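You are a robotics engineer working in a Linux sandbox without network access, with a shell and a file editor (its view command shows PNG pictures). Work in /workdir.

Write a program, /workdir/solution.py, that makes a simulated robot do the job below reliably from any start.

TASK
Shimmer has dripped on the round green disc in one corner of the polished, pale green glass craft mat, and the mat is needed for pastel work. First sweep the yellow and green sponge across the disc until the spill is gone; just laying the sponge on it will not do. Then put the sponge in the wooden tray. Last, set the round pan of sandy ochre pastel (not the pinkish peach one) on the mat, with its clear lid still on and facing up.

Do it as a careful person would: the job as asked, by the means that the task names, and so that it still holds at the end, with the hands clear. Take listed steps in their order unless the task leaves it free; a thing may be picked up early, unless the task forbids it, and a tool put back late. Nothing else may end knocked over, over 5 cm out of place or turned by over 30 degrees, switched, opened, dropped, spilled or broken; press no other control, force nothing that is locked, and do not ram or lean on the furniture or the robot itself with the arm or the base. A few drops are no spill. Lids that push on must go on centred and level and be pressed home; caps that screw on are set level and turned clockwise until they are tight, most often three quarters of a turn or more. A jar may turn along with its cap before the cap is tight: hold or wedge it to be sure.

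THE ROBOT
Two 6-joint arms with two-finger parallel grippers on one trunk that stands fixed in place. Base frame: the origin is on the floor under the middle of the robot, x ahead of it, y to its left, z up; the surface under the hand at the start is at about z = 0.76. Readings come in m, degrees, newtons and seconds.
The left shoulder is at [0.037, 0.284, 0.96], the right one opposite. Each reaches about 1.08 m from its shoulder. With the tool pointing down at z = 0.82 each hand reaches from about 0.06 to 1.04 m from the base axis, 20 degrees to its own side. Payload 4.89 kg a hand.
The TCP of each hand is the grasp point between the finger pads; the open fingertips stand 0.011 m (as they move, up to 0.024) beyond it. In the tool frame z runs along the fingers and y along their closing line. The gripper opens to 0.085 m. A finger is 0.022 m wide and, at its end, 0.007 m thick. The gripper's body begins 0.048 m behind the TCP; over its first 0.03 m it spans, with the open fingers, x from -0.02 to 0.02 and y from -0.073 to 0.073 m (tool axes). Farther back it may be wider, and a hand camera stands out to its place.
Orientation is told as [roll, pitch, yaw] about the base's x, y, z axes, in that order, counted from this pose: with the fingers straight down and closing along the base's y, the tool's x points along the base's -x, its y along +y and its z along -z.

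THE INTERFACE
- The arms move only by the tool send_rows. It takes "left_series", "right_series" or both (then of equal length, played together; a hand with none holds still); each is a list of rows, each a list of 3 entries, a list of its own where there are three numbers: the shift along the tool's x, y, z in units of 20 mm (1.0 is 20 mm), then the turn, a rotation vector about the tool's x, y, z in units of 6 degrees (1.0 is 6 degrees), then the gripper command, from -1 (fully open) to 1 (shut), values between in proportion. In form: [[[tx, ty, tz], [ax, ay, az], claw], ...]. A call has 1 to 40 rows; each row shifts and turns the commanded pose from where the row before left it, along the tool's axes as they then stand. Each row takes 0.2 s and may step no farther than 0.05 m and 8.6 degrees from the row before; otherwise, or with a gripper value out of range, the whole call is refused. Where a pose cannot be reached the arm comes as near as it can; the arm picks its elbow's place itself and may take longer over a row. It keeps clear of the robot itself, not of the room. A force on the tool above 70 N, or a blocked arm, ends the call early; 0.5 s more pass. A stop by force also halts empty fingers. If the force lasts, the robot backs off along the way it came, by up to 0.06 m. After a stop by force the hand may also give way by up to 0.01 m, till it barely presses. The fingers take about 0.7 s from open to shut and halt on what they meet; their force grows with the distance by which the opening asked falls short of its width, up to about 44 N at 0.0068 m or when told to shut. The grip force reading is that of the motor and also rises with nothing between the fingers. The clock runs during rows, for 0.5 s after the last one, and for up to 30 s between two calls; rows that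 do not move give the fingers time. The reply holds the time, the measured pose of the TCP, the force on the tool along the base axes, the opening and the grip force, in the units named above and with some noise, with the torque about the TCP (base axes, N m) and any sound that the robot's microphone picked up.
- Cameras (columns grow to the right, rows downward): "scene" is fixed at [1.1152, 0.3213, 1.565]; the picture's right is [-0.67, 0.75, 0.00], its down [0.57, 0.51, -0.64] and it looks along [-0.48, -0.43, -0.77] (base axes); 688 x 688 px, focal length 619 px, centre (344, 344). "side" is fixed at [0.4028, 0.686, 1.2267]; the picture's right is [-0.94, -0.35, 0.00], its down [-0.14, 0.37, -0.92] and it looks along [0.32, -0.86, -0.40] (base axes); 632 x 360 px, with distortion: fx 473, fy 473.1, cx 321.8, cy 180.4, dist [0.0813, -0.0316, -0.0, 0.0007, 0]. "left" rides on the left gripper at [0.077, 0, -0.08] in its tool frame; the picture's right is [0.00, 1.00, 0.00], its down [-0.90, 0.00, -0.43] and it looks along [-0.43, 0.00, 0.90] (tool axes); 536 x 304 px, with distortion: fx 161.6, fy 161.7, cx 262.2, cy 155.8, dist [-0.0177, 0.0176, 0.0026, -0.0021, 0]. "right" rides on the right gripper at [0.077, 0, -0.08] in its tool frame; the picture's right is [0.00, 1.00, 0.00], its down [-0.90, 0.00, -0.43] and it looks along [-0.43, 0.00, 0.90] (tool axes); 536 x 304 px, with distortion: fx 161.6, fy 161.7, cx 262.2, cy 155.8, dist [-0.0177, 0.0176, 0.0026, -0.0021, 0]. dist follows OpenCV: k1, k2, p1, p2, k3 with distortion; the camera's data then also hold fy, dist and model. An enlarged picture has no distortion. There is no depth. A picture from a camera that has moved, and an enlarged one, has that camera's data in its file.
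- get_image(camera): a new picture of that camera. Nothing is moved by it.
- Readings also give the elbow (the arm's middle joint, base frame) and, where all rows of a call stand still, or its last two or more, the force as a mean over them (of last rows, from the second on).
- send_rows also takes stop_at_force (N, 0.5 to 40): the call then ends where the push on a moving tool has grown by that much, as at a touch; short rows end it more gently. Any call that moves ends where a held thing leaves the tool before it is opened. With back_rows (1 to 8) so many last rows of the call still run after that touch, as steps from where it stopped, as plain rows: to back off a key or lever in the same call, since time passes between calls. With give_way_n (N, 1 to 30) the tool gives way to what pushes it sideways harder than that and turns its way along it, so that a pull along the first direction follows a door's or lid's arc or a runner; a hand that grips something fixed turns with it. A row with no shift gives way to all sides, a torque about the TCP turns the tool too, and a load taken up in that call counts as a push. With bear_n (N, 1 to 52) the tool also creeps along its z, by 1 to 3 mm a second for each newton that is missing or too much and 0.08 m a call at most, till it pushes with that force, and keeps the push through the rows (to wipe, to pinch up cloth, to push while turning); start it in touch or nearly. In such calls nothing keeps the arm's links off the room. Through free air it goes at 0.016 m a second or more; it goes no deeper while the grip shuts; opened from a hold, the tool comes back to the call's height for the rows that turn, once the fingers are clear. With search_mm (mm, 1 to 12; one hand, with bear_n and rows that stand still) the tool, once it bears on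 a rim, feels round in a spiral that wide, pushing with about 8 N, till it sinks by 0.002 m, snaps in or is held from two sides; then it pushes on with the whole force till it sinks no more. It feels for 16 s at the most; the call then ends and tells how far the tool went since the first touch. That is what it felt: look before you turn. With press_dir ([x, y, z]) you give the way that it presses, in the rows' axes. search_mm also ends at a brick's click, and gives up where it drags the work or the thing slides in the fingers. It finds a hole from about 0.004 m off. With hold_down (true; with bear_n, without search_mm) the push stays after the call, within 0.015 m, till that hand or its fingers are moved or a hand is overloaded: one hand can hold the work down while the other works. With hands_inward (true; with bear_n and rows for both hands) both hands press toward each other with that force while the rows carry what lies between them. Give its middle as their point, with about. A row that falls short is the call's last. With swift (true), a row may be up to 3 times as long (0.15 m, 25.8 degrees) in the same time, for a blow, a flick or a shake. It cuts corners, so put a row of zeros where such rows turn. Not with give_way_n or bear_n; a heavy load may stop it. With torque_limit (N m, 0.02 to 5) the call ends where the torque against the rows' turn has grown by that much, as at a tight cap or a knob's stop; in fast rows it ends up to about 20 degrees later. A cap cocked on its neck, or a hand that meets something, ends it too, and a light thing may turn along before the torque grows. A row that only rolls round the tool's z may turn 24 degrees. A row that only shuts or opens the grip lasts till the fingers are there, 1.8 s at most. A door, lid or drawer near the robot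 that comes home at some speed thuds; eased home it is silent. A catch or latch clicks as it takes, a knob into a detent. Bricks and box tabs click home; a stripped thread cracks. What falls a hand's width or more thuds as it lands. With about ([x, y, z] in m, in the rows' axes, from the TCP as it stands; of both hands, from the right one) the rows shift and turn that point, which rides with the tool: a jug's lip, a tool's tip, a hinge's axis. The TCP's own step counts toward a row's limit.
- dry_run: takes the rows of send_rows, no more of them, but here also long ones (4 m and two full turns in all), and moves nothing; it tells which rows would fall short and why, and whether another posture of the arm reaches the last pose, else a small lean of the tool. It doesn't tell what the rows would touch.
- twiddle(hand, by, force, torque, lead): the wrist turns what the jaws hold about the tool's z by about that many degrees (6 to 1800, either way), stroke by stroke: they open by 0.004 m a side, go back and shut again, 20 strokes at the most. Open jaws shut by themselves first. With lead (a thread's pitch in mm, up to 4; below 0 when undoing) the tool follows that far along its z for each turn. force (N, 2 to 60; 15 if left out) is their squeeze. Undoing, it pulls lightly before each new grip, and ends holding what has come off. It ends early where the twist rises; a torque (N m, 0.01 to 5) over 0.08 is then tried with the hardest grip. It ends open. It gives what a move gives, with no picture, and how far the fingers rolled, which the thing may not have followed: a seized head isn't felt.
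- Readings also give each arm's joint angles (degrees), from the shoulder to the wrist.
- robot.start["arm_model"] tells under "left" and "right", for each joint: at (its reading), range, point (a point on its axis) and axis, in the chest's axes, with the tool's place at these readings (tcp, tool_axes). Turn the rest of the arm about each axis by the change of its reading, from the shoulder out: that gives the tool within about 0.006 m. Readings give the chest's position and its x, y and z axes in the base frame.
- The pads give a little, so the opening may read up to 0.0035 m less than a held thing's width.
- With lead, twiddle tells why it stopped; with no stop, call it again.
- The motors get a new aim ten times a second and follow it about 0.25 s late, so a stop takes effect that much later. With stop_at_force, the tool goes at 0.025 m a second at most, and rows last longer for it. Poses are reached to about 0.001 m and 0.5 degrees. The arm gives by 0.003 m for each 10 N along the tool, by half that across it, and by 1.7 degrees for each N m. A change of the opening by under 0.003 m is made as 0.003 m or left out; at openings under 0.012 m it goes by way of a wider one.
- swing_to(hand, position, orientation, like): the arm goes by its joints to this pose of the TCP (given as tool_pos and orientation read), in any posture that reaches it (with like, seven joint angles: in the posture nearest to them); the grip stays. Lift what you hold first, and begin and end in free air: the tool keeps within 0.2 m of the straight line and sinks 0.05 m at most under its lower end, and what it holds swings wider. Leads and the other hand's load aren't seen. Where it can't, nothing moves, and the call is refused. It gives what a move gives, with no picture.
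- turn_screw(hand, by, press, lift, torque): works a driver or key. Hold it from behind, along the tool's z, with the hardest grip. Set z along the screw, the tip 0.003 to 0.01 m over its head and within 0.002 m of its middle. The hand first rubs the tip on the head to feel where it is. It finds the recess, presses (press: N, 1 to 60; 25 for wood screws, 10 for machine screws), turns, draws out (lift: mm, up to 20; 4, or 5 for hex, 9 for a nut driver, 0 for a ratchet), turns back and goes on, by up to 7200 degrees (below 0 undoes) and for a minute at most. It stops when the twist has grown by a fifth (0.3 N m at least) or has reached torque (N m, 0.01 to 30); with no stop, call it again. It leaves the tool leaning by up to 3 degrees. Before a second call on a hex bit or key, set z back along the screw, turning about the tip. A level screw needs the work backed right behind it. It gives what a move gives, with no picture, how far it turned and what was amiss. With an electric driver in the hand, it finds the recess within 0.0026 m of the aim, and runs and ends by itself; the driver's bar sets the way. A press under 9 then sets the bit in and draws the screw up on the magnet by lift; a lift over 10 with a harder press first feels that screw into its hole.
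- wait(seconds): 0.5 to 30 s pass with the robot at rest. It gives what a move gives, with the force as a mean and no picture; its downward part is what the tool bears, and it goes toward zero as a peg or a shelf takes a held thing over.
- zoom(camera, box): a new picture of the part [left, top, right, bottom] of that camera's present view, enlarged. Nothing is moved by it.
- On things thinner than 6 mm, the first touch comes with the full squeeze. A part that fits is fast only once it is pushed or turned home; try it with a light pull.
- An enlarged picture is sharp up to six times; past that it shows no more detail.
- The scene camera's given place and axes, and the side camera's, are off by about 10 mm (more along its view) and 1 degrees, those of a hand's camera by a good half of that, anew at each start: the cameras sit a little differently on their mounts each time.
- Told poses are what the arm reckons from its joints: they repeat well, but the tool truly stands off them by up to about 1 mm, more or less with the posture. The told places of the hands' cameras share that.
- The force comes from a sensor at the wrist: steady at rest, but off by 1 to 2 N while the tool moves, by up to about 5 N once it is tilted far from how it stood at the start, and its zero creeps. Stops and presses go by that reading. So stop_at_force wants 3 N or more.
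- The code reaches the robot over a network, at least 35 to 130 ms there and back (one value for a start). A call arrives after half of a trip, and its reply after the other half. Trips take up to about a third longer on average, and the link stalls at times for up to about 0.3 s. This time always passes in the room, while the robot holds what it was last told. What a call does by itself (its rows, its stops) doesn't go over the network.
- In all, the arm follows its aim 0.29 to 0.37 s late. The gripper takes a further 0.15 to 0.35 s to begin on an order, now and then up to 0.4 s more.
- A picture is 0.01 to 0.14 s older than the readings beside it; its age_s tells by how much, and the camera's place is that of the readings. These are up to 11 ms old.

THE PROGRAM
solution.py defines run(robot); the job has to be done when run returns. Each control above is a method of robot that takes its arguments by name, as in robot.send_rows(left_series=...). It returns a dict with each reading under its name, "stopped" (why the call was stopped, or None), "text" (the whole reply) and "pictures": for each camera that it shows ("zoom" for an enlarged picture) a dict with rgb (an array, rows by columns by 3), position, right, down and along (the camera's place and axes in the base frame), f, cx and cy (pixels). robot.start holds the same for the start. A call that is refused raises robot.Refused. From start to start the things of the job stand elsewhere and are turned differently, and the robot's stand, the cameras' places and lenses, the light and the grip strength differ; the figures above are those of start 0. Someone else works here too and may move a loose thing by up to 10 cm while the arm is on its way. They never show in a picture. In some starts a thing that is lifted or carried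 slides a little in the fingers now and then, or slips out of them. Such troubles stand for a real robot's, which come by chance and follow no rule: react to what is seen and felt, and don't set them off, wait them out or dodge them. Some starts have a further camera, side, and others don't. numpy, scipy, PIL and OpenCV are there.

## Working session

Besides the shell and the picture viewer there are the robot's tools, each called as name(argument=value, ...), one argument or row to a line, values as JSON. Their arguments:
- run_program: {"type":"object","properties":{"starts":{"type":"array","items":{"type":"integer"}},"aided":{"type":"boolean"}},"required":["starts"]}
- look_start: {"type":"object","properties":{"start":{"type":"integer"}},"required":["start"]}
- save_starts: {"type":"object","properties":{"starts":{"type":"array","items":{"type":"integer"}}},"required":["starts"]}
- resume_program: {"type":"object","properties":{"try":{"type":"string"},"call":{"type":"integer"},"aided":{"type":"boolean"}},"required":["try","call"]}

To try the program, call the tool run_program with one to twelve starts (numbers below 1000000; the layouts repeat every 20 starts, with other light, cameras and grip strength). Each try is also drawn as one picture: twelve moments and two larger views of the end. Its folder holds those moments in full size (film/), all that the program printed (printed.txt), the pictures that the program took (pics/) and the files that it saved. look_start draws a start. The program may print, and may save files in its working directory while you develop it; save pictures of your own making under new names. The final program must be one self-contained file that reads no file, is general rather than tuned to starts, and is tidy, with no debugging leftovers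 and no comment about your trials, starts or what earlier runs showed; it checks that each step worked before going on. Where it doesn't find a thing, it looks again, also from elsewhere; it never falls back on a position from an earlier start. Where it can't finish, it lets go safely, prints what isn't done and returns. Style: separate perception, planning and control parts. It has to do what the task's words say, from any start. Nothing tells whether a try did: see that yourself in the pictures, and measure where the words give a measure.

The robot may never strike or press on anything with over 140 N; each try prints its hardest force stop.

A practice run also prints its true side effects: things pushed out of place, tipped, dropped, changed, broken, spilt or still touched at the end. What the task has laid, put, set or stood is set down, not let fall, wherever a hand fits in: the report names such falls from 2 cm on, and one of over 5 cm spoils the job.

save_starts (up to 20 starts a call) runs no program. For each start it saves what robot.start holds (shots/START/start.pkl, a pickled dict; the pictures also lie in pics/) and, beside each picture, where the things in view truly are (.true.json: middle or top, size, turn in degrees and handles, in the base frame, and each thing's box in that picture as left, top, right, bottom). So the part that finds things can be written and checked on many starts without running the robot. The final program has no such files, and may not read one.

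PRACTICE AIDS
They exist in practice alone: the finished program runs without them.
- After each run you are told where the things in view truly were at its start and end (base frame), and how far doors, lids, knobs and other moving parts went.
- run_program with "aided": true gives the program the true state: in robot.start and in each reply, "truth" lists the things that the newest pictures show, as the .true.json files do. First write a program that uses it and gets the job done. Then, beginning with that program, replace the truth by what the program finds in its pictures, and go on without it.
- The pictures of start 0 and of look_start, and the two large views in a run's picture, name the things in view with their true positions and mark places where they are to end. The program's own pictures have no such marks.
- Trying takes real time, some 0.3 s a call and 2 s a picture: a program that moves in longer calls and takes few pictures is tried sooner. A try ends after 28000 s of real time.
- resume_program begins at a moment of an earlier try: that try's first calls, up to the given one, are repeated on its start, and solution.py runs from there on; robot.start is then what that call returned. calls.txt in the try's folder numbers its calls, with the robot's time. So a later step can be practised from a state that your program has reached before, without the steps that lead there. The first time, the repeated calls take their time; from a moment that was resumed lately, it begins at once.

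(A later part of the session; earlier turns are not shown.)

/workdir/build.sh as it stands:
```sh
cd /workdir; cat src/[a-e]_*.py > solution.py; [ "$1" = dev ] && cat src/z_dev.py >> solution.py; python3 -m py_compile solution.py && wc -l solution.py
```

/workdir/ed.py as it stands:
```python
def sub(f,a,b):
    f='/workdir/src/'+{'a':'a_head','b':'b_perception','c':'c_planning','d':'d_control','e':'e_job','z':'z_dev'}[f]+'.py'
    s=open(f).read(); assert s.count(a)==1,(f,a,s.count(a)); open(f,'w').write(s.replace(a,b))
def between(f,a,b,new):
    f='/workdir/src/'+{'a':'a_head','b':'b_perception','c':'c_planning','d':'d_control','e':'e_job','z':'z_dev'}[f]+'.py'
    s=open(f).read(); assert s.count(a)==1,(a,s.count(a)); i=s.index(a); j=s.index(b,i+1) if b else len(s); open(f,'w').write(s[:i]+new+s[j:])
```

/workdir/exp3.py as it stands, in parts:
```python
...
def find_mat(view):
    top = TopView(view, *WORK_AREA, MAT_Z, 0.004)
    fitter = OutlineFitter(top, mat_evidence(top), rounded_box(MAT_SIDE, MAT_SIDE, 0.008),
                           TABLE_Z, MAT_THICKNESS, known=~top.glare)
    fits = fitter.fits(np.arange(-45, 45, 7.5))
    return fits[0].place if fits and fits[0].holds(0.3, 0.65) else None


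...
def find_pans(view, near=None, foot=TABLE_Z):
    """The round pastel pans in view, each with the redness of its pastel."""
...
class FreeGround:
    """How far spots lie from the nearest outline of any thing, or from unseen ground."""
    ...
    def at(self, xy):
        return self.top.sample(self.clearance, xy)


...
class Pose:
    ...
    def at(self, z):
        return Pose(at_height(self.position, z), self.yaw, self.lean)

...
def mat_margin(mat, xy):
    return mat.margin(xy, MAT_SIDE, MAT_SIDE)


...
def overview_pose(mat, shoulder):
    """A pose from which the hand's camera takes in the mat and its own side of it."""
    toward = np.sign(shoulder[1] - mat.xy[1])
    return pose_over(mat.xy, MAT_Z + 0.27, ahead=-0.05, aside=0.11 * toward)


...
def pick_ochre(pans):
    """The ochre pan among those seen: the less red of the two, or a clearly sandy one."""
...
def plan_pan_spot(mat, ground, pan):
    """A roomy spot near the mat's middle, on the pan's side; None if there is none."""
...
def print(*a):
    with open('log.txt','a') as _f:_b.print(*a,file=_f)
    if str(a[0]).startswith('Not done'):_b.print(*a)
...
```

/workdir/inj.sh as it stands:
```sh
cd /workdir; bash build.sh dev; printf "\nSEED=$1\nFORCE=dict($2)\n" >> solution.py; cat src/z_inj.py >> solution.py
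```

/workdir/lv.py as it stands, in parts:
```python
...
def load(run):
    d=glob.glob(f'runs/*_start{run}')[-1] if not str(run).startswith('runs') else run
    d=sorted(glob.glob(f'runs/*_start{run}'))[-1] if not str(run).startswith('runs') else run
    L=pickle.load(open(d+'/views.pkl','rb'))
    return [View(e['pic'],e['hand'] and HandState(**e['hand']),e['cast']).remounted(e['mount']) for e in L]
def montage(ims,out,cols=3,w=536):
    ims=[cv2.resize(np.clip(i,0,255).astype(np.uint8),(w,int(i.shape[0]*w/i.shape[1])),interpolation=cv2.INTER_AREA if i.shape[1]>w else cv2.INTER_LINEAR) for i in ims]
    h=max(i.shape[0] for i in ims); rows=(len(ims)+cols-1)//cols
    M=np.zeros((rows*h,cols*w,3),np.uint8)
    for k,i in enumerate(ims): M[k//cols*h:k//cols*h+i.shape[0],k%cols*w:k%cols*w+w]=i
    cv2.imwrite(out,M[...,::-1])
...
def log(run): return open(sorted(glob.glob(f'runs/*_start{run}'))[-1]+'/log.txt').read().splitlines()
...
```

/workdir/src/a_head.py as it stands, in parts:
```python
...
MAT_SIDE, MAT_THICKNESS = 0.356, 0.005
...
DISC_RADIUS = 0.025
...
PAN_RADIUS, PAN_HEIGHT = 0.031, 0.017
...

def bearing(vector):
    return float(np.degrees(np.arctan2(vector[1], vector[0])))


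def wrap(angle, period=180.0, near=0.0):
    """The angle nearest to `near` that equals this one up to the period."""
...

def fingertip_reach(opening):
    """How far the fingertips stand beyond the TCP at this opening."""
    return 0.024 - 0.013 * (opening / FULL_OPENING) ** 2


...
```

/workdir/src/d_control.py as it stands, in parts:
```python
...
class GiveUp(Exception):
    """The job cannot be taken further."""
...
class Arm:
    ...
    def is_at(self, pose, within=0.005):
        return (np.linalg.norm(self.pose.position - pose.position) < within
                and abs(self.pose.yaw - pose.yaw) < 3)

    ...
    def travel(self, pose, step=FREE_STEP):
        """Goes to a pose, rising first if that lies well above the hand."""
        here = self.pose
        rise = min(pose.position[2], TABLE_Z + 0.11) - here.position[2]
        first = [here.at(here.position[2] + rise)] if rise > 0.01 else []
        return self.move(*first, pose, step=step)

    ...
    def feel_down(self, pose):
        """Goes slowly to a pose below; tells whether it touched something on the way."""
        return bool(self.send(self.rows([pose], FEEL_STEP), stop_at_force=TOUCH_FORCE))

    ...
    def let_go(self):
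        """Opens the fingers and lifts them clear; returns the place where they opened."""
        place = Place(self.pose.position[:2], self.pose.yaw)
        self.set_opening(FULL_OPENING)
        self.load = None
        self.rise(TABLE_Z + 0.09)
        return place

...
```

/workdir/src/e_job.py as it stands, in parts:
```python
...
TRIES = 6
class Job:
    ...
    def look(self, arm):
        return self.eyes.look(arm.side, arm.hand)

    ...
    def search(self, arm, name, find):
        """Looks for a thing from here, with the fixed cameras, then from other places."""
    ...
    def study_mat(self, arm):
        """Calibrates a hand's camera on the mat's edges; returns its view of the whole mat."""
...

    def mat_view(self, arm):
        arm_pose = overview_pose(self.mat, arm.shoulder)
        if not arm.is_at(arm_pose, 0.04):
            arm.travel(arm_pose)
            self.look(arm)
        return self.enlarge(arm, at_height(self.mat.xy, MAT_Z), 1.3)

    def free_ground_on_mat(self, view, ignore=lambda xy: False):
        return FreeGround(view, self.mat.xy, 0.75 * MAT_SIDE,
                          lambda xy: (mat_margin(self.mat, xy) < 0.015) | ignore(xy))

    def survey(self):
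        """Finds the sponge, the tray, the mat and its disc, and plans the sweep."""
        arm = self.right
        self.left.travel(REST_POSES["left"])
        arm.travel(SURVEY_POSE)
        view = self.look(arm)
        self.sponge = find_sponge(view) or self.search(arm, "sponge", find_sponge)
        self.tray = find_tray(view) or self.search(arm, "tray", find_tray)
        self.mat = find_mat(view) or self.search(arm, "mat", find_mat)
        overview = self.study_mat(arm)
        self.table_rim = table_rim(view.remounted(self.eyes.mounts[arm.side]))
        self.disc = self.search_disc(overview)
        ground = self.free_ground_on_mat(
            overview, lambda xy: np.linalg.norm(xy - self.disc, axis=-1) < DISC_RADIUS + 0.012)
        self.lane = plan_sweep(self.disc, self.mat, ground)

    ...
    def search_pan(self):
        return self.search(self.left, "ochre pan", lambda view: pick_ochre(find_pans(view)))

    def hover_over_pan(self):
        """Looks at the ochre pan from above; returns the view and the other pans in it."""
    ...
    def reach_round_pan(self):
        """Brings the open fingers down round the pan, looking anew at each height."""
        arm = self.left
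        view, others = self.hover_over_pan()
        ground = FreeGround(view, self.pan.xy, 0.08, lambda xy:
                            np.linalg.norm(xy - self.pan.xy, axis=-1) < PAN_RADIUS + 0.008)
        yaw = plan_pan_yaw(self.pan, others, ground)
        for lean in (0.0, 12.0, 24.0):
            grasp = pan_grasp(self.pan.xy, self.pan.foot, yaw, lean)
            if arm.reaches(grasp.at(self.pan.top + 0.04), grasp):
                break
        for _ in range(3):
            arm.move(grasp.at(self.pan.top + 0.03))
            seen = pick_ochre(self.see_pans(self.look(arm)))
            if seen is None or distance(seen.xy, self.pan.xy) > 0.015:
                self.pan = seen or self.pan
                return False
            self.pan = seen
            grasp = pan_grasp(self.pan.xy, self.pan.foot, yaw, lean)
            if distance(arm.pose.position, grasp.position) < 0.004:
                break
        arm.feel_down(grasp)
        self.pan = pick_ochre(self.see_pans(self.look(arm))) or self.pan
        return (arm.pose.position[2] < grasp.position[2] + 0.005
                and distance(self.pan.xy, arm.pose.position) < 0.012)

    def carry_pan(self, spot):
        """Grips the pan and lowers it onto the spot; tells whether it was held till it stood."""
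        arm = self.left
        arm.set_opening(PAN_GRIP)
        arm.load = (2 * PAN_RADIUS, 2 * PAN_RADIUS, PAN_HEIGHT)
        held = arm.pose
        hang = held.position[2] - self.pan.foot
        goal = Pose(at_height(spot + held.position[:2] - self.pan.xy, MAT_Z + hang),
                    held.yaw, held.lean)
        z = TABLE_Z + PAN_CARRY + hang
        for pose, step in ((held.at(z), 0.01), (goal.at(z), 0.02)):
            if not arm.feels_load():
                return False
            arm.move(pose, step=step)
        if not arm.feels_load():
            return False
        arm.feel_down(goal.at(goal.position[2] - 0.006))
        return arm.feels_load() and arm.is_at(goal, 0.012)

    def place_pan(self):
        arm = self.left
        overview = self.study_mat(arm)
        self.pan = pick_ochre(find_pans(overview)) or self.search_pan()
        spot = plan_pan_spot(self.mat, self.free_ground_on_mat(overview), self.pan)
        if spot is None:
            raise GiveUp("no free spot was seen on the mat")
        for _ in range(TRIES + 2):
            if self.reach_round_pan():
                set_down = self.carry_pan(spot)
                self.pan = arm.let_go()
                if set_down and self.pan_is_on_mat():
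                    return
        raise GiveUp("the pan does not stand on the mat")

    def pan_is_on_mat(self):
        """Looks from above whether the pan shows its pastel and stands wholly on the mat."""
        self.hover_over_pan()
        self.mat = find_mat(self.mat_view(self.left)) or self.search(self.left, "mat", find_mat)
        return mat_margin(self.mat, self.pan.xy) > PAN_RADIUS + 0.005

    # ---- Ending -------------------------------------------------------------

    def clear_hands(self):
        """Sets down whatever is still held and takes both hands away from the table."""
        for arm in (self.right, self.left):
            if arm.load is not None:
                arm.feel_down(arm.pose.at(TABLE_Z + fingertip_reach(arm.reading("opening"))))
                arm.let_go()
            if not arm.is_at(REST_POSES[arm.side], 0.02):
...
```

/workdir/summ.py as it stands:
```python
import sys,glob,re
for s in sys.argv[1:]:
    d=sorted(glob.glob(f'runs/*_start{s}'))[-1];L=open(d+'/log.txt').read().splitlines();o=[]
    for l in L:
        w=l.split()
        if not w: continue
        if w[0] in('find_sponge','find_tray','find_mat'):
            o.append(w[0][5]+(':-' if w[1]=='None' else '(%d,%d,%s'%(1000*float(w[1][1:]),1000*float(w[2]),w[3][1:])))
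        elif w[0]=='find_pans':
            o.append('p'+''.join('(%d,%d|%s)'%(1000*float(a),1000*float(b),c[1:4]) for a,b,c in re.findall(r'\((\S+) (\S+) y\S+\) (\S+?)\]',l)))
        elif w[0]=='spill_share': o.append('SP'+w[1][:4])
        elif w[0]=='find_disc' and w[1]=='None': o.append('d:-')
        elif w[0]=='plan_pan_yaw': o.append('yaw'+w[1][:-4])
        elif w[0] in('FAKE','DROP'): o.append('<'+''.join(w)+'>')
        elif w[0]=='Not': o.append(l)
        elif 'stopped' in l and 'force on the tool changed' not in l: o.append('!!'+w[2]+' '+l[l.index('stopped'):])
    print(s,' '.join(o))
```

```bash
cd /workdir && python3 summ.py 1055 20456 317 77018 4259 912340 5561 63002 183 700124 38465 2926 | cut -c1-330; cat > chk.py <<'EOF'
# montage per run: disc before, disc after, sponge in tray, pan on the mat (from the program's own pictures)
import sys,glob,json,numpy as np
from PIL import Image,ImageDraw
rows=[];S=150
for d in sorted(glob.glob(f'runs/{sys.argv[1]}_start*')):
    z=sorted(glob.glob(d+'/pics/*_zoom.png'));r=sorted(glob.glob(d+'/pics/*_right.png'))
    num=lambda f:int(f.split('/')[-1][:3])
    zr=[f for f in z if num(f)<num(r[-1])];zl=[f for f in z if num(f)>num(r[-1])]
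    def crop(f,h,cx=0.5,cy=0.5):
        im=Image.open(f).convert('RGB');W,H=im.size;h=h*H/2
        return im.crop((int(cx*W-h),int(cy*H-h),int(cx*W+h),int(cy*H+h))).resize((S,S),Image.LANCZOS)
    t=Image.new('RGB',(4*S,S))
    for k,im in enumerate([crop(zr[1],0.9),crop(zr[-1],0.9),crop(r[-1],0.9,0.5,0.45),crop(zl[-2],0.6)]):t.paste(im,(k*S,0))
    ImageDraw.Draw(t).text((2,2),d.split('start')[1],fill=(255,0,0));rows.append(t)
n=(len(rows)+1)//2;o=Image.new('RGB',(8*S+10,n*S))
for i,t in enumerate(rows):o.paste(t,((i//n)*(4*S+10),(i%n)*S))
o.save('v/chk.png')
EOF
python3 chk.py 013
```

```text
1055 s(395,11,18) t(440,-349,14) m(785,-41,-1) m(789,-42,-0) s(394,18,18) s(393,18,17) s(392,17,17) SP0.77 SP0.00 t(439,-348,14) t(440,-347,14) s(439,-349,14) m(793,-26,0) p(850,229|.07) p(851,228|.07)(944,234|.20) yaw0 p(851,228|.07) p(850,228|.08) p(772,41|.06) m(789,-31,0)
20456 s(500,45,-6) t(418,-388,-72) m(739,-40,-2) m(738,-33,0) s(498,41,-8) s(498,41,-7) s(497,41,-7) SP0.79 SP0.00 t(419,-388,-72) t(420,-387,-72) s(418,-388,-72) m(738,-30,1) p(799,229|.08) p(800,228|.09)(893,234|.21) yaw0 p(801,227|.08) p(801,227|.08) p(721,40|.08) m(738,-31,0)
317 s(600,58,51) t(460,-279,-6) m(841,-109,0) m(844,-94,-1) s(597,68,49) s(597,67,49) s(596,66,49) SP0.77 SP0.00 t(458,-273,-6) t(458,-274,-6) s(458,-273,-6) m(841,-84,-1) p(901,176|.08) p(901,176|.08)(994,181|.20) yaw0 p(901,176|.08) p(900,176|.08) p(822,-12|.07) m(838,-85,-1)
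77018 s(453,202,-91) t(310,-37,-85) m(737,-33,-1) m(738,-32,0) s(453,199,-93) s(453,198,-93) s(452,198,-92) SP0.77 SP0.00 t(307,-40,-86) t(308,-39,-85) s(307,-39,-86) m(733,-31,1) p(798,230|.08) p(801,228|.07)(894,234|.20) yaw0 p(801,227|.07) p(800,227|.08) p(722,41|.06) m(739,-30,1)
4259 s(491,-95,-5) t(394,-411,11) m(785,-94,-0) m(784,-91,1) s(492,-90,-5) s(492,-89,-5) s(491,-89,-5) SP0.79 SP0.00 t(395,-402,11) t(397,-400,11) s(394,-402,11) m(793,-90,0) p(851,178|.08) p(850,177|.08)(944,182|.21) yaw0 p(851,177|.08) p(849,177|.09) p(772,-9|.07) m(788,-83,-1)
912340 s(605,75,-67) t(538,-435,54) m(845,-38,-1) m(837,-33,1) s(603,67,-65) s(603,68,-65) s(602,68,-65) SP0.81 SP0.00 t(533,-429,54) t(534,-430,53) s(532,-430,55) m(831,-39,-1) p p(898,225|.08) p(900,225|.08)(990,231|.21) yaw0 p(901,226|.08) p(898,226|.09) p(822,37|.07) m(837,-34,-1)
5561 s(451,224,-69) t(381,-320,-36) m(782,14,-1) m(782,20,0) s(458,214,-70) s(458,215,-70) s(457,215,-70) SP0.81 SP0.00 t(388,-319,-36) t(390,-319,-36) s(387,-320,-36) m(784,21,1) p(848,277|.09) p(851,276|.09)(945,282|.22) yaw0 p(851,277|.09) p(849,277|.09) p(768,84|.08) m(789,15,-1)
63002 s(461,125,10) t(485,-298,-77) m(845,-93,-1) m(848,-90,-1) s(451,128,10) s(452,127,9) s(451,127,9) SP0.77 SP0.00 t(481,-298,-78) t(482,-298,-78) s(482,-298,-78) m(838,-85,-0) p(901,175|.07) p(902,175|.07)(994,181|.20) yaw0 p(902,176|.08) p(900,176|.08) p(825,-13|.07) m(839,-84,-1)
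183 s(354,-34,-25) t(385,-289,-17) m(793,-41,-1) m(789,-34,0) s(356,-35,-26) s(356,-37,-26) s(355,-36,-26) SP0.80 SP0.00 t(382,-285,-18) t(383,-284,-18) s(382,-285,-18) m(785,-42,1) p(848,226|.09) p(851,226|.09)(941,234|.22) yaw0 p(852,226|.10) p(849,226|.10) p(775,37|.08) m(790,-34,0)
700124 s(306,-69,46) t(464,-35,-80) m(740,-87,-0) m(744,-86,-0) s(299,-70,46) s(299,-69,46) s(299,-70,46) SP0.77 SP0.00 t(461,-33,-79) t(460,-32,-79) s(461,-33,-79) m(745,-80,-1) p(802,176|.07) p(801,176|.08)(895,182|.20) yaw0 p(802,176|.08) p(801,176|.08) p(722,-11|.07) m(739,-85,-1)
38465 s(369,-36,-24) t(359,-208,18) m(739,-88,-0) m(740,-87,-1) s(370,-37,-24) s(370,-37,-25) s(369,-37,-25) SP0.79 SP0.00 t(359,-205,18) t(360,-205,18) s(359,-206,18) m(750,-88,-1) p(802,176|.08) p(801,175|.08)(894,181|.20) yaw0 p(802,176|.08) p(801,176|.07) p(723,-12|.07) m(739,-84,-1)
2926 s(622,-55,-88) t(462,-210,3) m(851,-89,-1) m(850,-85,-0) s(612,-56,-88) s(611,-55,-87) s(611,-55,-88) SP0.78 SP0.00 t(452,-214,2) t(453,-213,2) s(452,-214,3) m(838,-80,-0) p(899,176|.08) p(900,176|.08)(993,182|.21) yaw0 p(901,177|.08) p(899,177|.08) p(822,-10|.08) m(837,-84,-0)
```

View /workdir/v/chk.png

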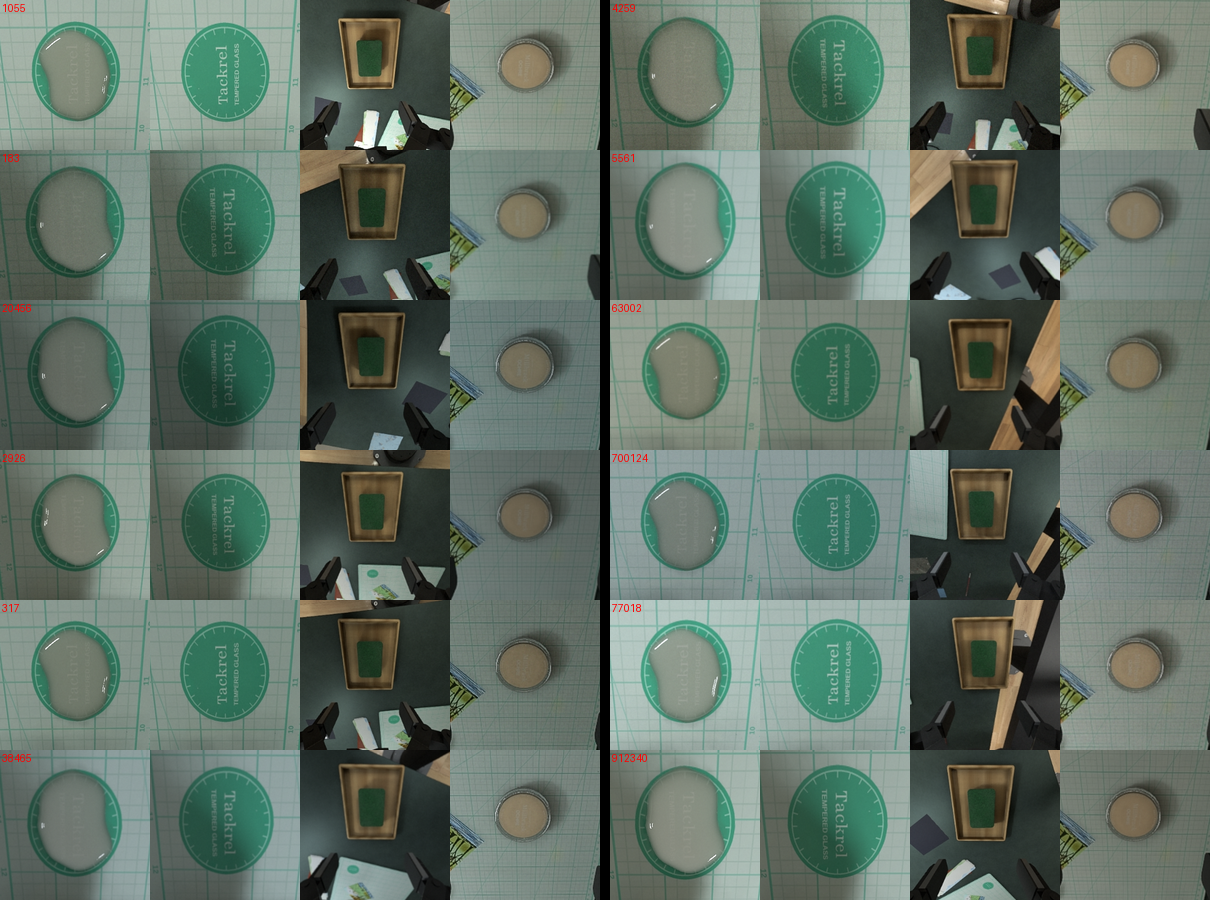

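```bash
cd /workdir && python3 - <<'EOF'
from ed import *
sub('a','''def bearing(vector):
    return float(np.degrees(np.arctan2(vector[1], vector[0])))


''','')
sub('e','''    def free_ground_on_mat(self, view, ignore=lambda xy: False):
        return FreeGround(view, self.mat.xy, 0.75 * MAT_SIDE,
                          lambda xy: (mat_margin(self.mat, xy) < 0.015) | ignore(xy))
''','''    def free_ground_on_mat(self, view, spot, radius):
        """The free ground, with the mat's edge and a round patch counted as free."""
        def ignore(xy):
            return (mat_margin(self.mat, xy) < 0.015) | within(xy, spot, radius)

        return FreeGround(view, self.mat.xy, 0.75 * MAT_SIDE, ignore)
''')
sub('a','''def fingertip_reach(opening):''','''def within(points, middle, radius):
    return np.linalg.norm(points - middle, axis=-1) < radius


def fingertip_reach(opening):''')
sub('e','''        ground = self.free_ground_on_mat(
            overview, lambda xy: np.linalg.norm(xy - self.disc, axis=-1) < DISC_RADIUS + 0.012)
''','''        ground = self.free_ground_on_mat(overview, self.disc, DISC_RADIUS + 0.012)
''')
sub('e','''        ground = FreeGround(view, self.pan.xy, 0.08, lambda xy:
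                            np.linalg.norm(xy - self.pan.xy, axis=-1) < PAN_RADIUS + 0.008)
''','''        ground = FreeGround(view, self.pan.xy, 0.08,
                            lambda xy: within(xy, self.pan.xy, PAN_RADIUS + 0.008))
''')
sub('e','''        arm.feel_down(goal.at(goal.position[2] - 0.006))
''','''        arm.feel_down(arm.pose.at(goal.position[2] - MAT_THICKNESS - 0.003))
''')
between('e','''    def place_pan(self):''','''    # ---- Ending''','''    def choose_pan_spot(self, overview):
        ground = self.free_ground_on_mat(overview, self.pan.xy, PAN_RADIUS + 0.02)
        spot = plan_pan_spot(self.mat, ground, self.pan)
        if spot is None:
            raise GiveUp("no free spot was seen on the mat")
        return spot

    def place_pan(self):
        """Sets the pan down till pictures show it pastel side up and wholly on the mat."""
        arm = self.left
        overview = self.study_mat(arm)
        self.pan = pick_ochre(find_pans(overview)) or self.search_pan()
        for _ in range(TRIES + 2):
            spot = self.choose_pan_spot(overview)
            set_down = False
            if self.reach_round_pan():
                set_down = self.carry_pan(spot)
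                self.pan = arm.let_go()
                self.hover_over_pan()
            overview = self.mat_view(arm)
            self.mat = find_mat(overview) or self.search(arm, "mat", find_mat)
            if set_down and mat_margin(self.mat, self.pan.xy) > PAN_RADIUS + 0.005:
                return
        raise GiveUp("the pan does not stand on the mat")

''')
sub('e','''    def mat_view(self, arm):
        arm_pose = overview_pose(self.mat, arm.shoulder)
        if not arm.is_at(arm_pose, 0.04):
            arm.travel(arm_pose)
            self.look(arm)
''','''    def mat_view(self, arm):
        pose = overview_pose(self.mat, arm.shoulder)
        if not arm.is_at(pose, 0.04):
            arm.travel(pose)
            self.look(arm)
''')
EOF
grep -n "def is_at" -A4 src/d_control.py; bash inj.sh 1 ""
```

```text
85:    def is_at(self, pose, within=0.005):
86-        return (np.linalg.norm(self.pose.position - pose.position) < within
87-                and abs(self.pose.yaw - pose.yaw) < 3)
88-
89-    def move(self, *poses, step=FREE_STEP):
1214 solution.py
```

```bash
cd /workdir && python3 - <<'EOF'
from ed import *
sub('d','''    def is_at(self, pose, within=0.005):
        return (np.linalg.norm(self.pose.position - pose.position) < within
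''','''    def is_at(self, pose, tolerance=0.005):
        return (np.linalg.norm(self.pose.position - pose.position) < tolerance
''')
EOF
bash inj.sh 1 "drop_pan=1"
```

```text
1214 solution.py
```

run_program(
  starts=[21,22,24,25,26,28],
  aided=true,
)

```text
start 21: the program ran to its end; ended at 128 s after 110 calls; force stops 0; side effects: none; picture: runs/014_start21/film.png
truly, at the start (base frame, m): sponge middle [0.458, 0.215, 0.776]; wooden drying tray top [0.39, -0.319, 0.765], turned -36.0 degrees; ochre pastel pan middle [0.851, 0.277, 0.767], turned -4.0 degrees; glass craft mat middle [0.79, 0.017, 0.762], turned -90.0 degrees; red rubber stamp strip middle [0.777, -0.244, 0.762], turned -99.0 degrees; cloud stencil pack middle [0.772, -0.224, 0.764], turned -81.0 degrees; navy card middle [0.69, -0.42, 0.76], turned -4.0 degrees; wooden drying tray middle [0.39, -0.319, 0.771], turned -36.0 degrees; landscape card middle [0.798, -0.038, 0.767], turned -136.0 degrees; empty cellophane sleeve middle [0.742, 0.349, 0.76], its own corners [[0.669, 0.374, 0.76], [0.689, 0.292, 0.761], [0.815, 0.323, 0.762], [0.795, 0.406, 0.762]], 100% lying open; fine red paintbrush middle [0.51, 0.42, 0.762], turned -90.0 degrees; small glaze swatch middle [0.933, -0.236, 0.763], turned -62.0 degrees; clear pot lid middle [0.935, -0.233, 0.765], turned 136.0 degrees; clear shimmer pot middle [0.892, -0.058, 0.775], turned -90.0 degrees; ochre pastel lid middle [0.851, 0.277, 0.772], turned -4.0 degrees
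truly, at the end (base frame, m): sponge middle [0.389, -0.321, 0.781]; wooden drying tray top [0.39, -0.319, 0.765], turned -36.0 degrees; ochre pastel pan middle [0.76, 0.079, 0.772], turned -2.0 degrees; glass craft mat middle [0.79, 0.017, 0.762], turned -90.0 degrees; wooden drying tray middle [0.39, -0.319, 0.771], turned -36.0 degrees; fine red paintbrush middle [0.51, 0.42, 0.762], turned -90.0 degrees; blue card offcut middle [0.665, 0.52, 0.76], turned 14.0 degrees; navy card middle [0.69, -0.42, 0.76], turned -4.0 degrees; yellow card offcut middle [0.69, 0.66, 0.76], turned 0.0 degrees; blue wiping cloth middle [0.65, -0.7, 0.761], its own corners [[0.575, -0.638, 0.761], [0.589, -0.773, 0.761], [0.723, -0.76, 0.761], [0.708, -0.626, 0.761]], 100% lying open; empty cellophane sleeve middle [0.742, 0.349, 0.76], its own corners [[0.669, 0.374, 0.76], [0.689, 0.292, 0.761], [0.815, 0.323, 0.762], [0.795, 0.406, 0.762]], 100% lying open; red rubber stamp strip middle [0.777, -0.244, 0.762], turned -99.0 degrees

start 22: the program ran to its end; ended at 160 s after 125 calls; force stops 0; side effects: none; picture: runs/014_start22/film.png
truly, at the start (base frame, m): sponge middle [0.452, 0.128, 0.776]; wooden drying tray top [0.483, -0.299, 0.765], turned 103.0 degrees; ochre pastel pan middle [0.901, 0.177, 0.767], turned -4.0 degrees; glass craft mat middle [0.84, -0.083, 0.762], turned -90.0 degrees; wooden drying tray middle [0.483, -0.299, 0.771], turned 103.0 degrees; red rubber stamp strip middle [0.827, -0.344, 0.762], turned -99.0 degrees; cloud stencil pack middle [0.822, -0.324, 0.764], turned -81.0 degrees; fine red paintbrush middle [0.56, 0.32, 0.762], turned -90.0 degrees; navy card middle [0.74, -0.52, 0.76], turned -4.0 degrees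; landscape card middle [0.848, -0.138, 0.767], turned -136.0 degrees; empty cellophane sleeve middle [0.792, 0.249, 0.76], its own corners [[0.719, 0.274, 0.76], [0.739, 0.192, 0.761], [0.865, 0.223, 0.762], [0.845, 0.306, 0.762]], 100% lying open; blue card offcut middle [0.715, 0.42, 0.76], turned 14.0 degrees; ochre pastel lid middle [0.901, 0.177, 0.772], turned -4.0 degrees; clear shimmer pot middle [0.942, -0.158, 0.775], turned -90.0 degrees
truly, at the end (base frame, m): sponge middle [0.479, -0.312, 0.781]; wooden drying tray top [0.471, -0.31, 0.765], turned 103.0 degrees; ochre pastel pan middle [0.816, -0.008, 0.772], turned 0.0 degrees; glass craft mat middle [0.84, -0.083, 0.762], turned -90.0 degrees; wooden drying tray middle [0.471, -0.31, 0.771], turned 103.0 degrees; fine red paintbrush middle [0.56, 0.32, 0.762], turned -90.0 degrees; navy card middle [0.74, -0.52, 0.76], turned -4.0 degrees; yellow card offcut middle [0.74, 0.56, 0.76], turned 0.0 degrees; blue card offcut middle [0.715, 0.42, 0.76], turned 14.0 degrees; red rubber stamp strip middle [0.827, -0.344, 0.762], turned -99.0 degrees

start 24: the program ran to its end; ended at 165 s after 133 calls; force stops 0; side effects: none; picture: runs/014_start24/film.png
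truly, at the start (base frame, m): sponge middle [0.3, -0.07, 0.776]; wooden drying tray top [0.461, -0.033, 0.765], turned -79.0 degrees; ochre pastel pan middle [0.801, 0.177, 0.767], turned -4.0 degrees; glass craft mat middle [0.74, -0.083, 0.762], turned -90.0 degrees; red rubber stamp strip middle [0.727, -0.344, 0.762], turned -99.0 degrees; cloud stencil pack middle [0.722, -0.324, 0.764], turned -81.0 degrees; empty cellophane sleeve middle [0.692, 0.249, 0.76], its own corners [[0.619, 0.274, 0.76], [0.639, 0.192, 0.761], [0.765, 0.223, 0.762], [0.745, 0.306, 0.762]], 100% lying open; ochre pastel lid middle [0.801, 0.177, 0.772], turned -4.0 degrees; navy card middle [0.64, -0.52, 0.76], turned -4.0 degrees; blue card offcut middle [0.615, 0.42, 0.76], turned 14.0 degrees; fine red paintbrush middle [0.46, 0.32, 0.762], turned -90.0 degrees; landscape card middle [0.748, -0.138, 0.767], turned -136.0 degrees; small glaze swatch middle [0.883, -0.336, 0.763], turned -62.0 degrees; clear pot lid middle [0.885, -0.333, 0.765], turned 136.0 degrees; peach pastel lid middle [0.892, 0.183, 0.772], turned 13.0 degrees; peach pastel pan middle [0.892, 0.183, 0.767], turned 13.0 degrees
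truly, at the end (base frame, m): sponge middle [0.459, -0.035, 0.781]; wooden drying tray top [0.467, -0.033, 0.765], turned -78.0 degrees; ochre pastel pan middle [0.71, -0.022, 0.772], turned -1.0 degrees; glass craft mat middle [0.74, -0.083, 0.762], turned -90.0 degrees; navy card middle [0.64, -0.52, 0.76], turned -4.0 degrees; yellow card offcut middle [0.64, 0.56, 0.76], turned 0.0 degrees; blue card offcut middle [0.615, 0.42, 0.76], turned 14.0 degrees; fine red paintbrush middle [0.46, 0.32, 0.762], turned -90.0 degrees; red rubber stamp strip middle [0.727, -0.344, 0.762], turned -99.0 degrees; cloud stencil pack middle [0.722, -0.324, 0.764], turned -81.0 degrees; blue wiping cloth middle [0.6, -0.8, 0.761], its own corners [[0.525, -0.738, 0.761], [0.539, -0.873, 0.761], [0.673, -0.86, 0.761], [0.658, -0.726, 0.761]], 100% lying open
truly, parts that move: heat tool switch slides from 0 (shut) to 12 (open) mm: 0 at the start, 0 to 0 on the way, 0 at the end

start 25: the program ran to its end; ended at 130 s after 103 calls; force stops 0; side effects: none; picture: runs/014_start25/film.png
truly, at the start (base frame, m): sponge middle [0.37, -0.038, 0.776]; wooden drying tray top [0.359, -0.206, 0.765], turned 18.0 degrees; ochre pastel pan middle [0.801, 0.177, 0.767], turned -4.0 degrees; glass craft mat middle [0.74, -0.083, 0.762], turned -90.0 degrees; empty cellophane sleeve middle [0.692, 0.249, 0.76], its own corners [[0.619, 0.274, 0.76], [0.639, 0.192, 0.761], [0.765, 0.224, 0.762], [0.745, 0.306, 0.762]], 100% lying open; ochre pastel lid middle [0.801, 0.177, 0.772], turned -4.0 degrees; red rubber stamp strip middle [0.727, -0.344, 0.762], turned -99.0 degrees; cloud stencil pack middle [0.722, -0.324, 0.764], turned -81.0 degrees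; wooden drying tray middle [0.359, -0.206, 0.771], turned 18.0 degrees; fine red paintbrush middle [0.46, 0.32, 0.762], turned -90.0 degrees; peach pastel lid middle [0.892, 0.183, 0.772], turned 13.0 degrees; navy card middle [0.64, -0.52, 0.76], turned -4.0 degrees; peach pastel pan middle [0.892, 0.183, 0.767], turned 13.0 degrees; landscape card middle [0.748, -0.138, 0.767], turned -136.0 degrees; blue card offcut middle [0.615, 0.42, 0.76], turned 14.0 degrees; blank card middle [0.84, 0.375, 0.76], turned -2.0 degrees
truly, at the end (base frame, m): sponge middle [0.356, -0.207, 0.781]; wooden drying tray top [0.359, -0.206, 0.765], turned 18.0 degrees; ochre pastel pan middle [0.721, -0.012, 0.772], turned -1.0 degrees; glass craft mat middle [0.74, -0.083, 0.762], turned -90.0 degrees; navy card middle [0.64, -0.52, 0.76], turned -4.0 degrees; yellow card offcut middle [0.64, 0.56, 0.76], turned 0.0 degrees; blue card offcut middle [0.615, 0.42, 0.76], turned 14.0 degrees; fine red paintbrush middle [0.46, 0.32, 0.762], turned -90.0 degrees; wooden drying tray middle [0.359, -0.206, 0.771], turned 18.0 degrees; red rubber stamp strip middle [0.727, -0.344, 0.762], turned -99.0 degrees; cloud stencil pack middle [0.722, -0.324, 0.764], turned -81.0 degrees; blue wiping cloth middle [0.6, -0.8, 0.761], its own corners [[0.525, -0.738, 0.761], [0.539, -0.873, 0.761], [0.673, -0.86, 0.761], [0.659, -0.725, 0.761]], 100% lying open

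start 26: the program ran to its end; ended at 122 s after 79 calls; force stops 0; side effects: none; picture: runs/014_start26/film.png
truly, at the start (base frame, m): sponge middle [0.612, -0.056, 0.776]; wooden drying tray top [0.453, -0.213, 0.765], turned -177.0 degrees; ochre pastel pan middle [0.901, 0.177, 0.767], turned -4.0 degrees; glass craft mat middle [0.84, -0.083, 0.762], turned -90.0 degrees; wooden drying tray middle [0.453, -0.213, 0.771], turned -177.0 degrees; fine red paintbrush middle [0.56, 0.32, 0.762], turned -90.0 degrees; red rubber stamp strip middle [0.827, -0.344, 0.762], turned -99.0 degrees; navy card middle [0.74, -0.52, 0.76], turned -4.0 degrees; cloud stencil pack middle [0.822, -0.324, 0.764], turned -81.0 degrees; empty cellophane sleeve middle [0.792, 0.249, 0.76], its own corners [[0.719, 0.274, 0.76], [0.739, 0.192, 0.761], [0.865, 0.223, 0.762], [0.845, 0.306, 0.762]], 100% lying open; landscape card middle [0.848, -0.138, 0.767], turned -136.0 degrees; blue card offcut middle [0.715, 0.42, 0.76], turned 14.0 degrees
truly, at the end (base frame, m): sponge middle [0.711, -0.276, 0.781]; wooden drying tray top [0.453, -0.213, 0.765], turned -177.0 degrees; ochre pastel pan middle [0.901, 0.177, 0.767], turned -4.0 degrees; glass craft mat middle [0.84, -0.083, 0.762], turned -90.0 degrees; wooden drying tray middle [0.453, -0.213, 0.771], turned -177.0 degrees; fine red paintbrush middle [0.56, 0.32, 0.762], turned -90.0 degrees; navy card middle [0.74, -0.52, 0.76], turned -4.0 degrees; yellow card offcut middle [0.74, 0.56, 0.76], turned 0.0 degrees; blue card offcut middle [0.715, 0.42, 0.76], turned 14.0 degrees; red rubber stamp strip middle [0.827, -0.344, 0.762], turned -99.0 degrees
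Not done: wiping the spill off the disc; putting the sponge in the tray; setting the ochre pan on the mat (the sponge could not be picked up).

start 28: the program ran to its end; ended at 155 s after 123 calls; force stops 0; side effects: none; picture: runs/014_start28/film.png
truly, at the start (base frame, m): sponge middle [0.413, 0.25, 0.776]; wooden drying tray top [0.398, 0.05, 0.765], turned 120.0 degrees; ochre pastel pan middle [0.851, 0.277, 0.767], turned -4.0 degrees; glass craft mat middle [0.79, 0.017, 0.762], turned -90.0 degrees; empty cellophane sleeve middle [0.742, 0.349, 0.76], its own corners [[0.669, 0.374, 0.76], [0.689, 0.292, 0.761], [0.815, 0.323, 0.762], [0.795, 0.406, 0.762]], 100% lying open; fine red paintbrush middle [0.51, 0.42, 0.762], turned -90.0 degrees; blue card offcut middle [0.665, 0.52, 0.76], turned 14.0 degrees; ochre pastel lid middle [0.851, 0.277, 0.772], turned -4.0 degrees; blank card middle [0.89, 0.475, 0.76], turned -2.0 degrees; yellow card offcut middle [0.69, 0.66, 0.76], turned 0.0 degrees; wooden drying tray middle [0.398, 0.05, 0.771], turned 120.0 degrees; peach pastel lid middle [0.942, 0.283, 0.772], turned 13.0 degrees; peach pastel pan middle [0.942, 0.283, 0.767], turned 13.0 degrees; landscape card middle [0.798, -0.038, 0.767], turned -136.0 degrees; cloud stencil pack middle [0.772, -0.224, 0.764], turned -81.0 degrees; red rubber stamp strip middle [0.777, -0.244, 0.762], turned -99.0 degrees
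truly, at the end (base frame, m): sponge middle [0.398, 0.048, 0.781]; wooden drying tray top [0.398, 0.05, 0.765], turned 120.0 degrees; ochre pastel pan middle [0.754, 0.075, 0.772], turned -1.0 degrees; glass craft mat middle [0.79, 0.017, 0.762], turned -90.0 degrees; fine red paintbrush middle [0.51, 0.42, 0.762], turned -90.0 degrees; blue card offcut middle [0.665, 0.52, 0.76], turned 14.0 degrees; navy card middle [0.69, -0.42, 0.76], turned -4.0 degrees; yellow card offcut middle [0.69, 0.66, 0.76], turned 0.0 degrees; blue wiping cloth middle [0.65, -0.7, 0.761], its own corners [[0.575, -0.638, 0.761], [0.589, -0.773, 0.761], [0.723, -0.76, 0.761], [0.708, -0.626, 0.761]], 100% lying open; empty cellophane sleeve middle [0.742, 0.349, 0.76], its own corners [[0.669, 0.374, 0.76], [0.689, 0.292, 0.761], [0.815, 0.323, 0.762], [0.795, 0.406, 0.762]], 100% lying open; red rubber stamp strip middle [0.777, -0.244, 0.762], turned -99.0 degrees
```

```bash
cd /workdir && python3 summ.py 21 22 24 25 26 28; for s in 21 22 24 25 26 28; do grep plan_pan_spot $(ls -d runs/*_start$s | tail -1)/log.txt | awk '{printf "%s %s ", $2,$3}'; echo; done
```

```text
21 s(459,226,-69) <FAKEsp> t(388,-318,-36) m(794,14,-1) m(789,18,0) s(458,214,-69) <FAKEsp> s:- s(458,214,-69) <FAKEsp> s:- s(458,213,-69) s(458,215,-69) s(458,215,-70) s(458,216,-69) SP0.80 SP0.00 t(388,-321,-37) t(390,-319,-36) s(388,-321,-36) m(789,21,0) p(850,278|.08) <FAKEpan> p(850,277|.08) <FAKEpan> yaw0 p <FAKEpan> m(787,16,0) p(850,277|.08) p(850,277|.08)(943,283|.21) yaw0 p(850,276|.08) p(849,276|.08) <DROPcarry_pan[0.7925,0.1513,0.8066]> p(803,178|.08) m(787,16,1) p(803,178|.08) yaw0 p(803,177|.07) p(804,177|.08) p(759,78|.07) m(787,16,1)
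22 s(450,134,10) <FAKEsp> t(481,-288,-77) <FAKEtr> m(837,-72,-0) m(838,-77,-0) s(452,128,10) <FAKEsp> s(451,128,10) <FAKEsp> s:- s(450,121,6) s(449,122,7) s(449,122,7) s(449,122,7) SP0.77 SP0.00 t(459,-283,13) <FAKEtr> t(483,-298,-76) <DROPcarry_sponge[0.3811,-0.2693,0.8396]> t(483,-299,-77) s(359,-256,-49) s(364,-252,-48) s(364,-252,-51) s(365,-252,-51) t(472,-309,-77) t(471,-309,-77) s(478,-310,-75) m(845,-89,0) p(903,176|.07) <FAKEpan> p <FAKEpan> p <FAKEpan> p p(889,177|.07)(980,183|.20)(323,-118|.17) p(902,175|.07)(993,181|.20) yaw0 p(901,176|.07) p(901,175|.07) <DROPcarry_pan[0.8723,0.1075,0.808]> p(884,129|.07) m(838,-84,-1) p(883,129|.07)(993,179|.19) yaw0 p(884,130|.07) p(883,130|.07) p(817,-9|.06) m(838,-84,-1)
24 s(302,-61,46) <FAKEsp> t(461,-26,-80) <FAKEtr> m(738,-82,-1) m(741,-79,-0) s(299,-69,46) <FAKEsp> s(300,-70,44) <FAKEsp> s:- s(312,-81,46) <FAKEsp> s(312,-82,45) s(311,-82,46) s(311,-82,47) SP0.77 SP0.00 t(460,-33,-79) <FAKEtr> <DROPcarry_sponge[0.5536,-0.0348,0.8377]> t(459,-33,-79) s:- s:- s(571,-37,-71) s(564,-33,-75) s(562,-31,-76) s(558,-43,5) s(568,-35,-74) s(563,-34,-76) s(563,-34,-77) s(562,-37,-75) t(465,-32,-78) t(466,-32,-78) s(458,-33,-77) m(731,-83,1) p(799,177|.08) p(802,176|.08)(893,182|.21) yaw0 p(802,176|.08) p(800,176|.09) <DROPcarry_pan[0.7649,0.0877,0.8087]> p(776,115|.08) p(778,116|.08) m(739,-83,0) p(778,115|.08) yaw0 p(779,115|.08) p(777,115|.09) p(710,-22|.07) m(740,-82,1)
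25 s(369,-39,-24) <FAKEsp> t(357,-209,17) m(739,-92,-1) m(742,-89,-1) s(370,-38,-25) <FAKEsp> s(368,-38,-25) s(369,-38,-25) s(369,-38,-25) <DROPcarry_sponge[0.5502,-0.2228,0.8385]> s(535,-211,-73) s(535,-212,-75) s(535,-211,-75) SP0.78 SP0.00 t(357,-208,18) t(359,-206,17) s(355,-208,19) m(735,-83,1) p(798,182|.09) p(800,180|.09)(893,187|.21) yaw0 p(801,179|.09) p(799,179|.09) <DROPcarry_pan[0.7713,0.11,0.8075]> p(777,124|.09) m(739,-81,1) p(777,123|.09)(893,187|.21) yaw0 p(778,123|.09) p(776,124|.09) p(720,-9|.08) m(739,-80,1)
26 s(605,-47,-88) <FAKEsp> t(441,-207,3) m(833,-83,-0) m(829,-78,1) s(611,-55,-87) <FAKEsp> s:- s(613,-54,-87) <FAKEsp> s:- s(612,-54,-87) s(611,-55,-87) s(611,-54,-87) s(611,-54,-88) SP0.80 <DROPcarry_sponge[0.7104,-0.2837,0.8391]> s(711,-276,-90) s(711,-276,-90) s(700,-262,1) s(711,-276,-90) s(708,-276,-90) s(720,-290,1) s(710,-276,-90) s(708,-276,-90) s(720,-289,3) s(710,-276,-90) s(708,-276,-90) s(720,-290,1) s(710,-277,-90) s(708,-275,-90) s(720,-290,0) s(710,-276,-90) s(712,-277,-91) s(700,-262,0) Not done: wiping the spill off the disc; putting the sponge in the tray; setting the ochre pan on the mat (the sponge could not be picked up).
28 s(413,245,-47) <FAKEsp> t(398,44,-60) m(790,6,-1) m(790,10,-0) s(413,249,-47) <FAKEsp> s:- s(413,248,-47) s(412,249,-46) s(412,249,-47) s(412,250,-47) SP0.79 SP0.00 <DROPcarry_sponge[0.5684,0.0178,0.839]> t(397,48,-60) s:- s:- s(595,-7,-70) s(575,-8,-69) s(575,-8,-71) s(575,-8,-71) t(396,48,-60) t(397,48,-60) s(397,47,-60) m(784,21,1) p(849,278|.08) <FAKEpan> p(851,277|.09)(944,284|.21) <FAKEpan> yaw0 p <FAKEpan> m(789,17,0) p(851,277|.09)(945,284|.21) p(851,277|.09)(944,283|.21) yaw0 p(851,278|.09) p(850,277|.09) <DROPcarry_pan[0.807,0.1725,0.8068]> p(815,198|.09) m(789,15,-0) p(817,198|.09) yaw0 p(819,197|.09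) p(817,199|.09) p(754,75|.08) m(788,15,-1)
[0.7718, 0.0892] [0.7592, 0.0791] [0.7592, 0.0791] 
[0.8225, -0.012] [0.8165, -0.0169] 
[0.7182, -0.0162] [0.7112, -0.0206] 
[0.7173, -0.013] [0.7213, -0.0087] 

[0.7675, 0.0846] [0.7667, 0.0847] [0.7571, 0.078] 
```

```bash
cd /workdir && cat lv.py | head -40; grep -n -A14 DROP runs/014_start26/log.txt | cut -c1-170; grep -n "s(\|find_sponge" runs/014_start24/log.txt | tail -11 | cut -c1-100
```

```text
import pickle,sys,glob,numpy as np,cv2
import solution as S
from solution import *
from builtins import print
import json,builtins
S.print=lambda *a:None
def load(run):
    d=glob.glob(f'runs/*_start{run}')[-1] if not str(run).startswith('runs') else run
    d=sorted(glob.glob(f'runs/*_start{run}'))[-1] if not str(run).startswith('runs') else run
    L=pickle.load(open(d+'/views.pkl','rb'))
    return [View(e['pic'],e['hand'] and HandState(**e['hand']),e['cast']).remounted(e['mount']) for e in L]
def montage(ims,out,cols=3,w=536):
    ims=[cv2.resize(np.clip(i,0,255).astype(np.uint8),(w,int(i.shape[0]*w/i.shape[1])),interpolation=cv2.INTER_AREA if i.shape[1]>w else cv2.INTER_LINEAR) for i in ims]
    h=max(i.shape[0] for i in ims); rows=(len(ims)+cols-1)//cols
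    M=np.zeros((rows*h,cols*w,3),np.uint8)
    for k,i in enumerate(ims): M[k//cols*h:k//cols*h+i.shape[0],k%cols*w:k%cols*w+w]=i
    cv2.imwrite(out,M[...,::-1])
def truth(start,name):
    if 'tray' in name and start%20==14: return Place(np.array([.372,-.158]),-52)
    if 'tray' in name and start%20==18: return Place(np.array([.306,-.041]),-85)
    for f in sorted(glob.glob(f'shots/{start%20}/pics/*.true.json')):
        for t in json.load(open(f))['things']:
            if t['name']==name and 'centre' in t and 'yaw' in t: return Place(np.array(t['centre'][:2]),wrap(t['yaw']))
            if t['name']==name and 'corners' in t:
                c=np.array(t['corners'])[:,:2]; e=max((c[1]-c[0],c[2]-c[1]),key=np.linalg.norm)
                return Place(np.array(t['centre'][:2]),wrap(bearing(e)))
def log(run): return open(sorted(glob.glob(f'runs/*_start{run}'))[-1]+'/log.txt').read().splitlines()
if __name__=='__main__':
    V=load(sys.argv[1]); montage([V[int(k)].rgb for k in sys.argv[2:]],'v/a.png',3 if len(sys.argv)>6 else 2,536 if len(sys.argv)>6 else 700)
46:   DROP carry_sponge [0.7104, -0.2837, 0.8391]
47-t61.6 r holds_sponge 2 [0.7104, -0.2837, 0.839] [0.1, -0.3, -90.2] F [0.6, 0.6, -0.1] op 0.0846 0.1  
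48-t62.5 r holds_sponge 1 [0.7102, -0.2834, 0.8501] [0.1, -0.3, -90.2] F [0.7, 0.2, 0.0] op 0.0846 0.1  
49-t63.9 r reach_round_sponge 3 [0.7109, -0.314, 0.9014] [-0.1, 0.2, -90.1] F [0.2, 0.5, -0.1] op 0.0846 0.1  
50-    find_sponge (0.7113 -0.2767 y-90) view 15
51-t65.2 r reach_round_sponge 2 [0.711, -0.2766, 0.828] [-0.2, 0.0, -90.2] F [0.6, 0.4, 0.4] op 0.0846 0.0  
52-    find_sponge (0.7117 -0.2761 y-90) view 16
53-t67.8 r reach_round_sponge 9 [0.7117, -0.276, 0.793] [-0.1, 0.1, -90.2] F [0.8, -0.7, 0.1] op 0.0846 0.1 {'stop_at_force': 4.0} 
54-    find_sponge (0.7005 -0.2627 y1) view 17
55-t71.9 r reach_round_sponge 16 [0.7305, -0.2611, 0.9025] [-0.3, 0.0, 1.4] F [0.5, 0.1, 0.0] op 0.0846 0.1  
56-    find_sponge (0.7114 -0.2767 y-90) view 18
57-t75.2 r reach_round_sponge 12 [0.7112, -0.2766, 0.8276] [-0.4, -0.1, 90.0] F [0.9, 0.7, 0.3] op 0.0846 0.1  
58-    find_sponge (0.7080 -0.2761 y-90) view 19
59-t78.0 r reach_round_sponge 9 [0.7079, -0.2758, 0.7937] [0.2, -0.2, 89.9] F [0.9, 0.0, -0.3] op 0.0846 0.1 {'stop_at_force': 4.0} 
60-    find_sponge (0.7209 -0.2903 y1) view 20
65:    find_sponge None view 17
66:    find_sponge None view 18
67:    find_sponge (0.5715 -0.0373 y-71) view 19
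69:    find_sponge (0.5643 -0.0333 y-75) view 20
71:    find_sponge (0.5625 -0.0311 y-76) view 21
73:    find_sponge (0.5585 -0.0430 y5) view 22
75:    find_sponge (0.5689 -0.0352 y-74) view 23
77:    find_sponge (0.5635 -0.0346 y-76) view 24
79:    find_sponge (0.5634 -0.0342 y-77) view 25
81:    find_sponge (0.5621 -0.0373 y-75) view 26
92:    find_sponge (0.4588 -0.0336 y-77) view 28
```

```bash
cd /workdir && python3 - <<'EOF'
from lv import *
A=load(26);B=load(24);C=load(28)
print([l for l in log(28) if 'find_sponge' in l][-9:])
montage([A[15].rgb,A[16].rgb,A[17].rgb,B[17].rgb,B[20].rgb,B[22].rgb],'v/a.png',3,440)
EOF
```

```text
['    find_sponge (0.4126 0.2499 y-47) view 9', '    find_sponge (0.4121 0.2500 y-47) view 10', '    find_sponge None view 15', '    find_sponge None view 16', '    find_sponge (0.5955 -0.0071 y-70) view 17', '    find_sponge (0.5751 -0.0087 y-69) view 18', '    find_sponge (0.5753 -0.0083 y-71) view 19', '    find_sponge (0.5753 -0.0081 y-71) view 20', '    find_sponge (0.3977 0.0476 y-60) view 22']
```

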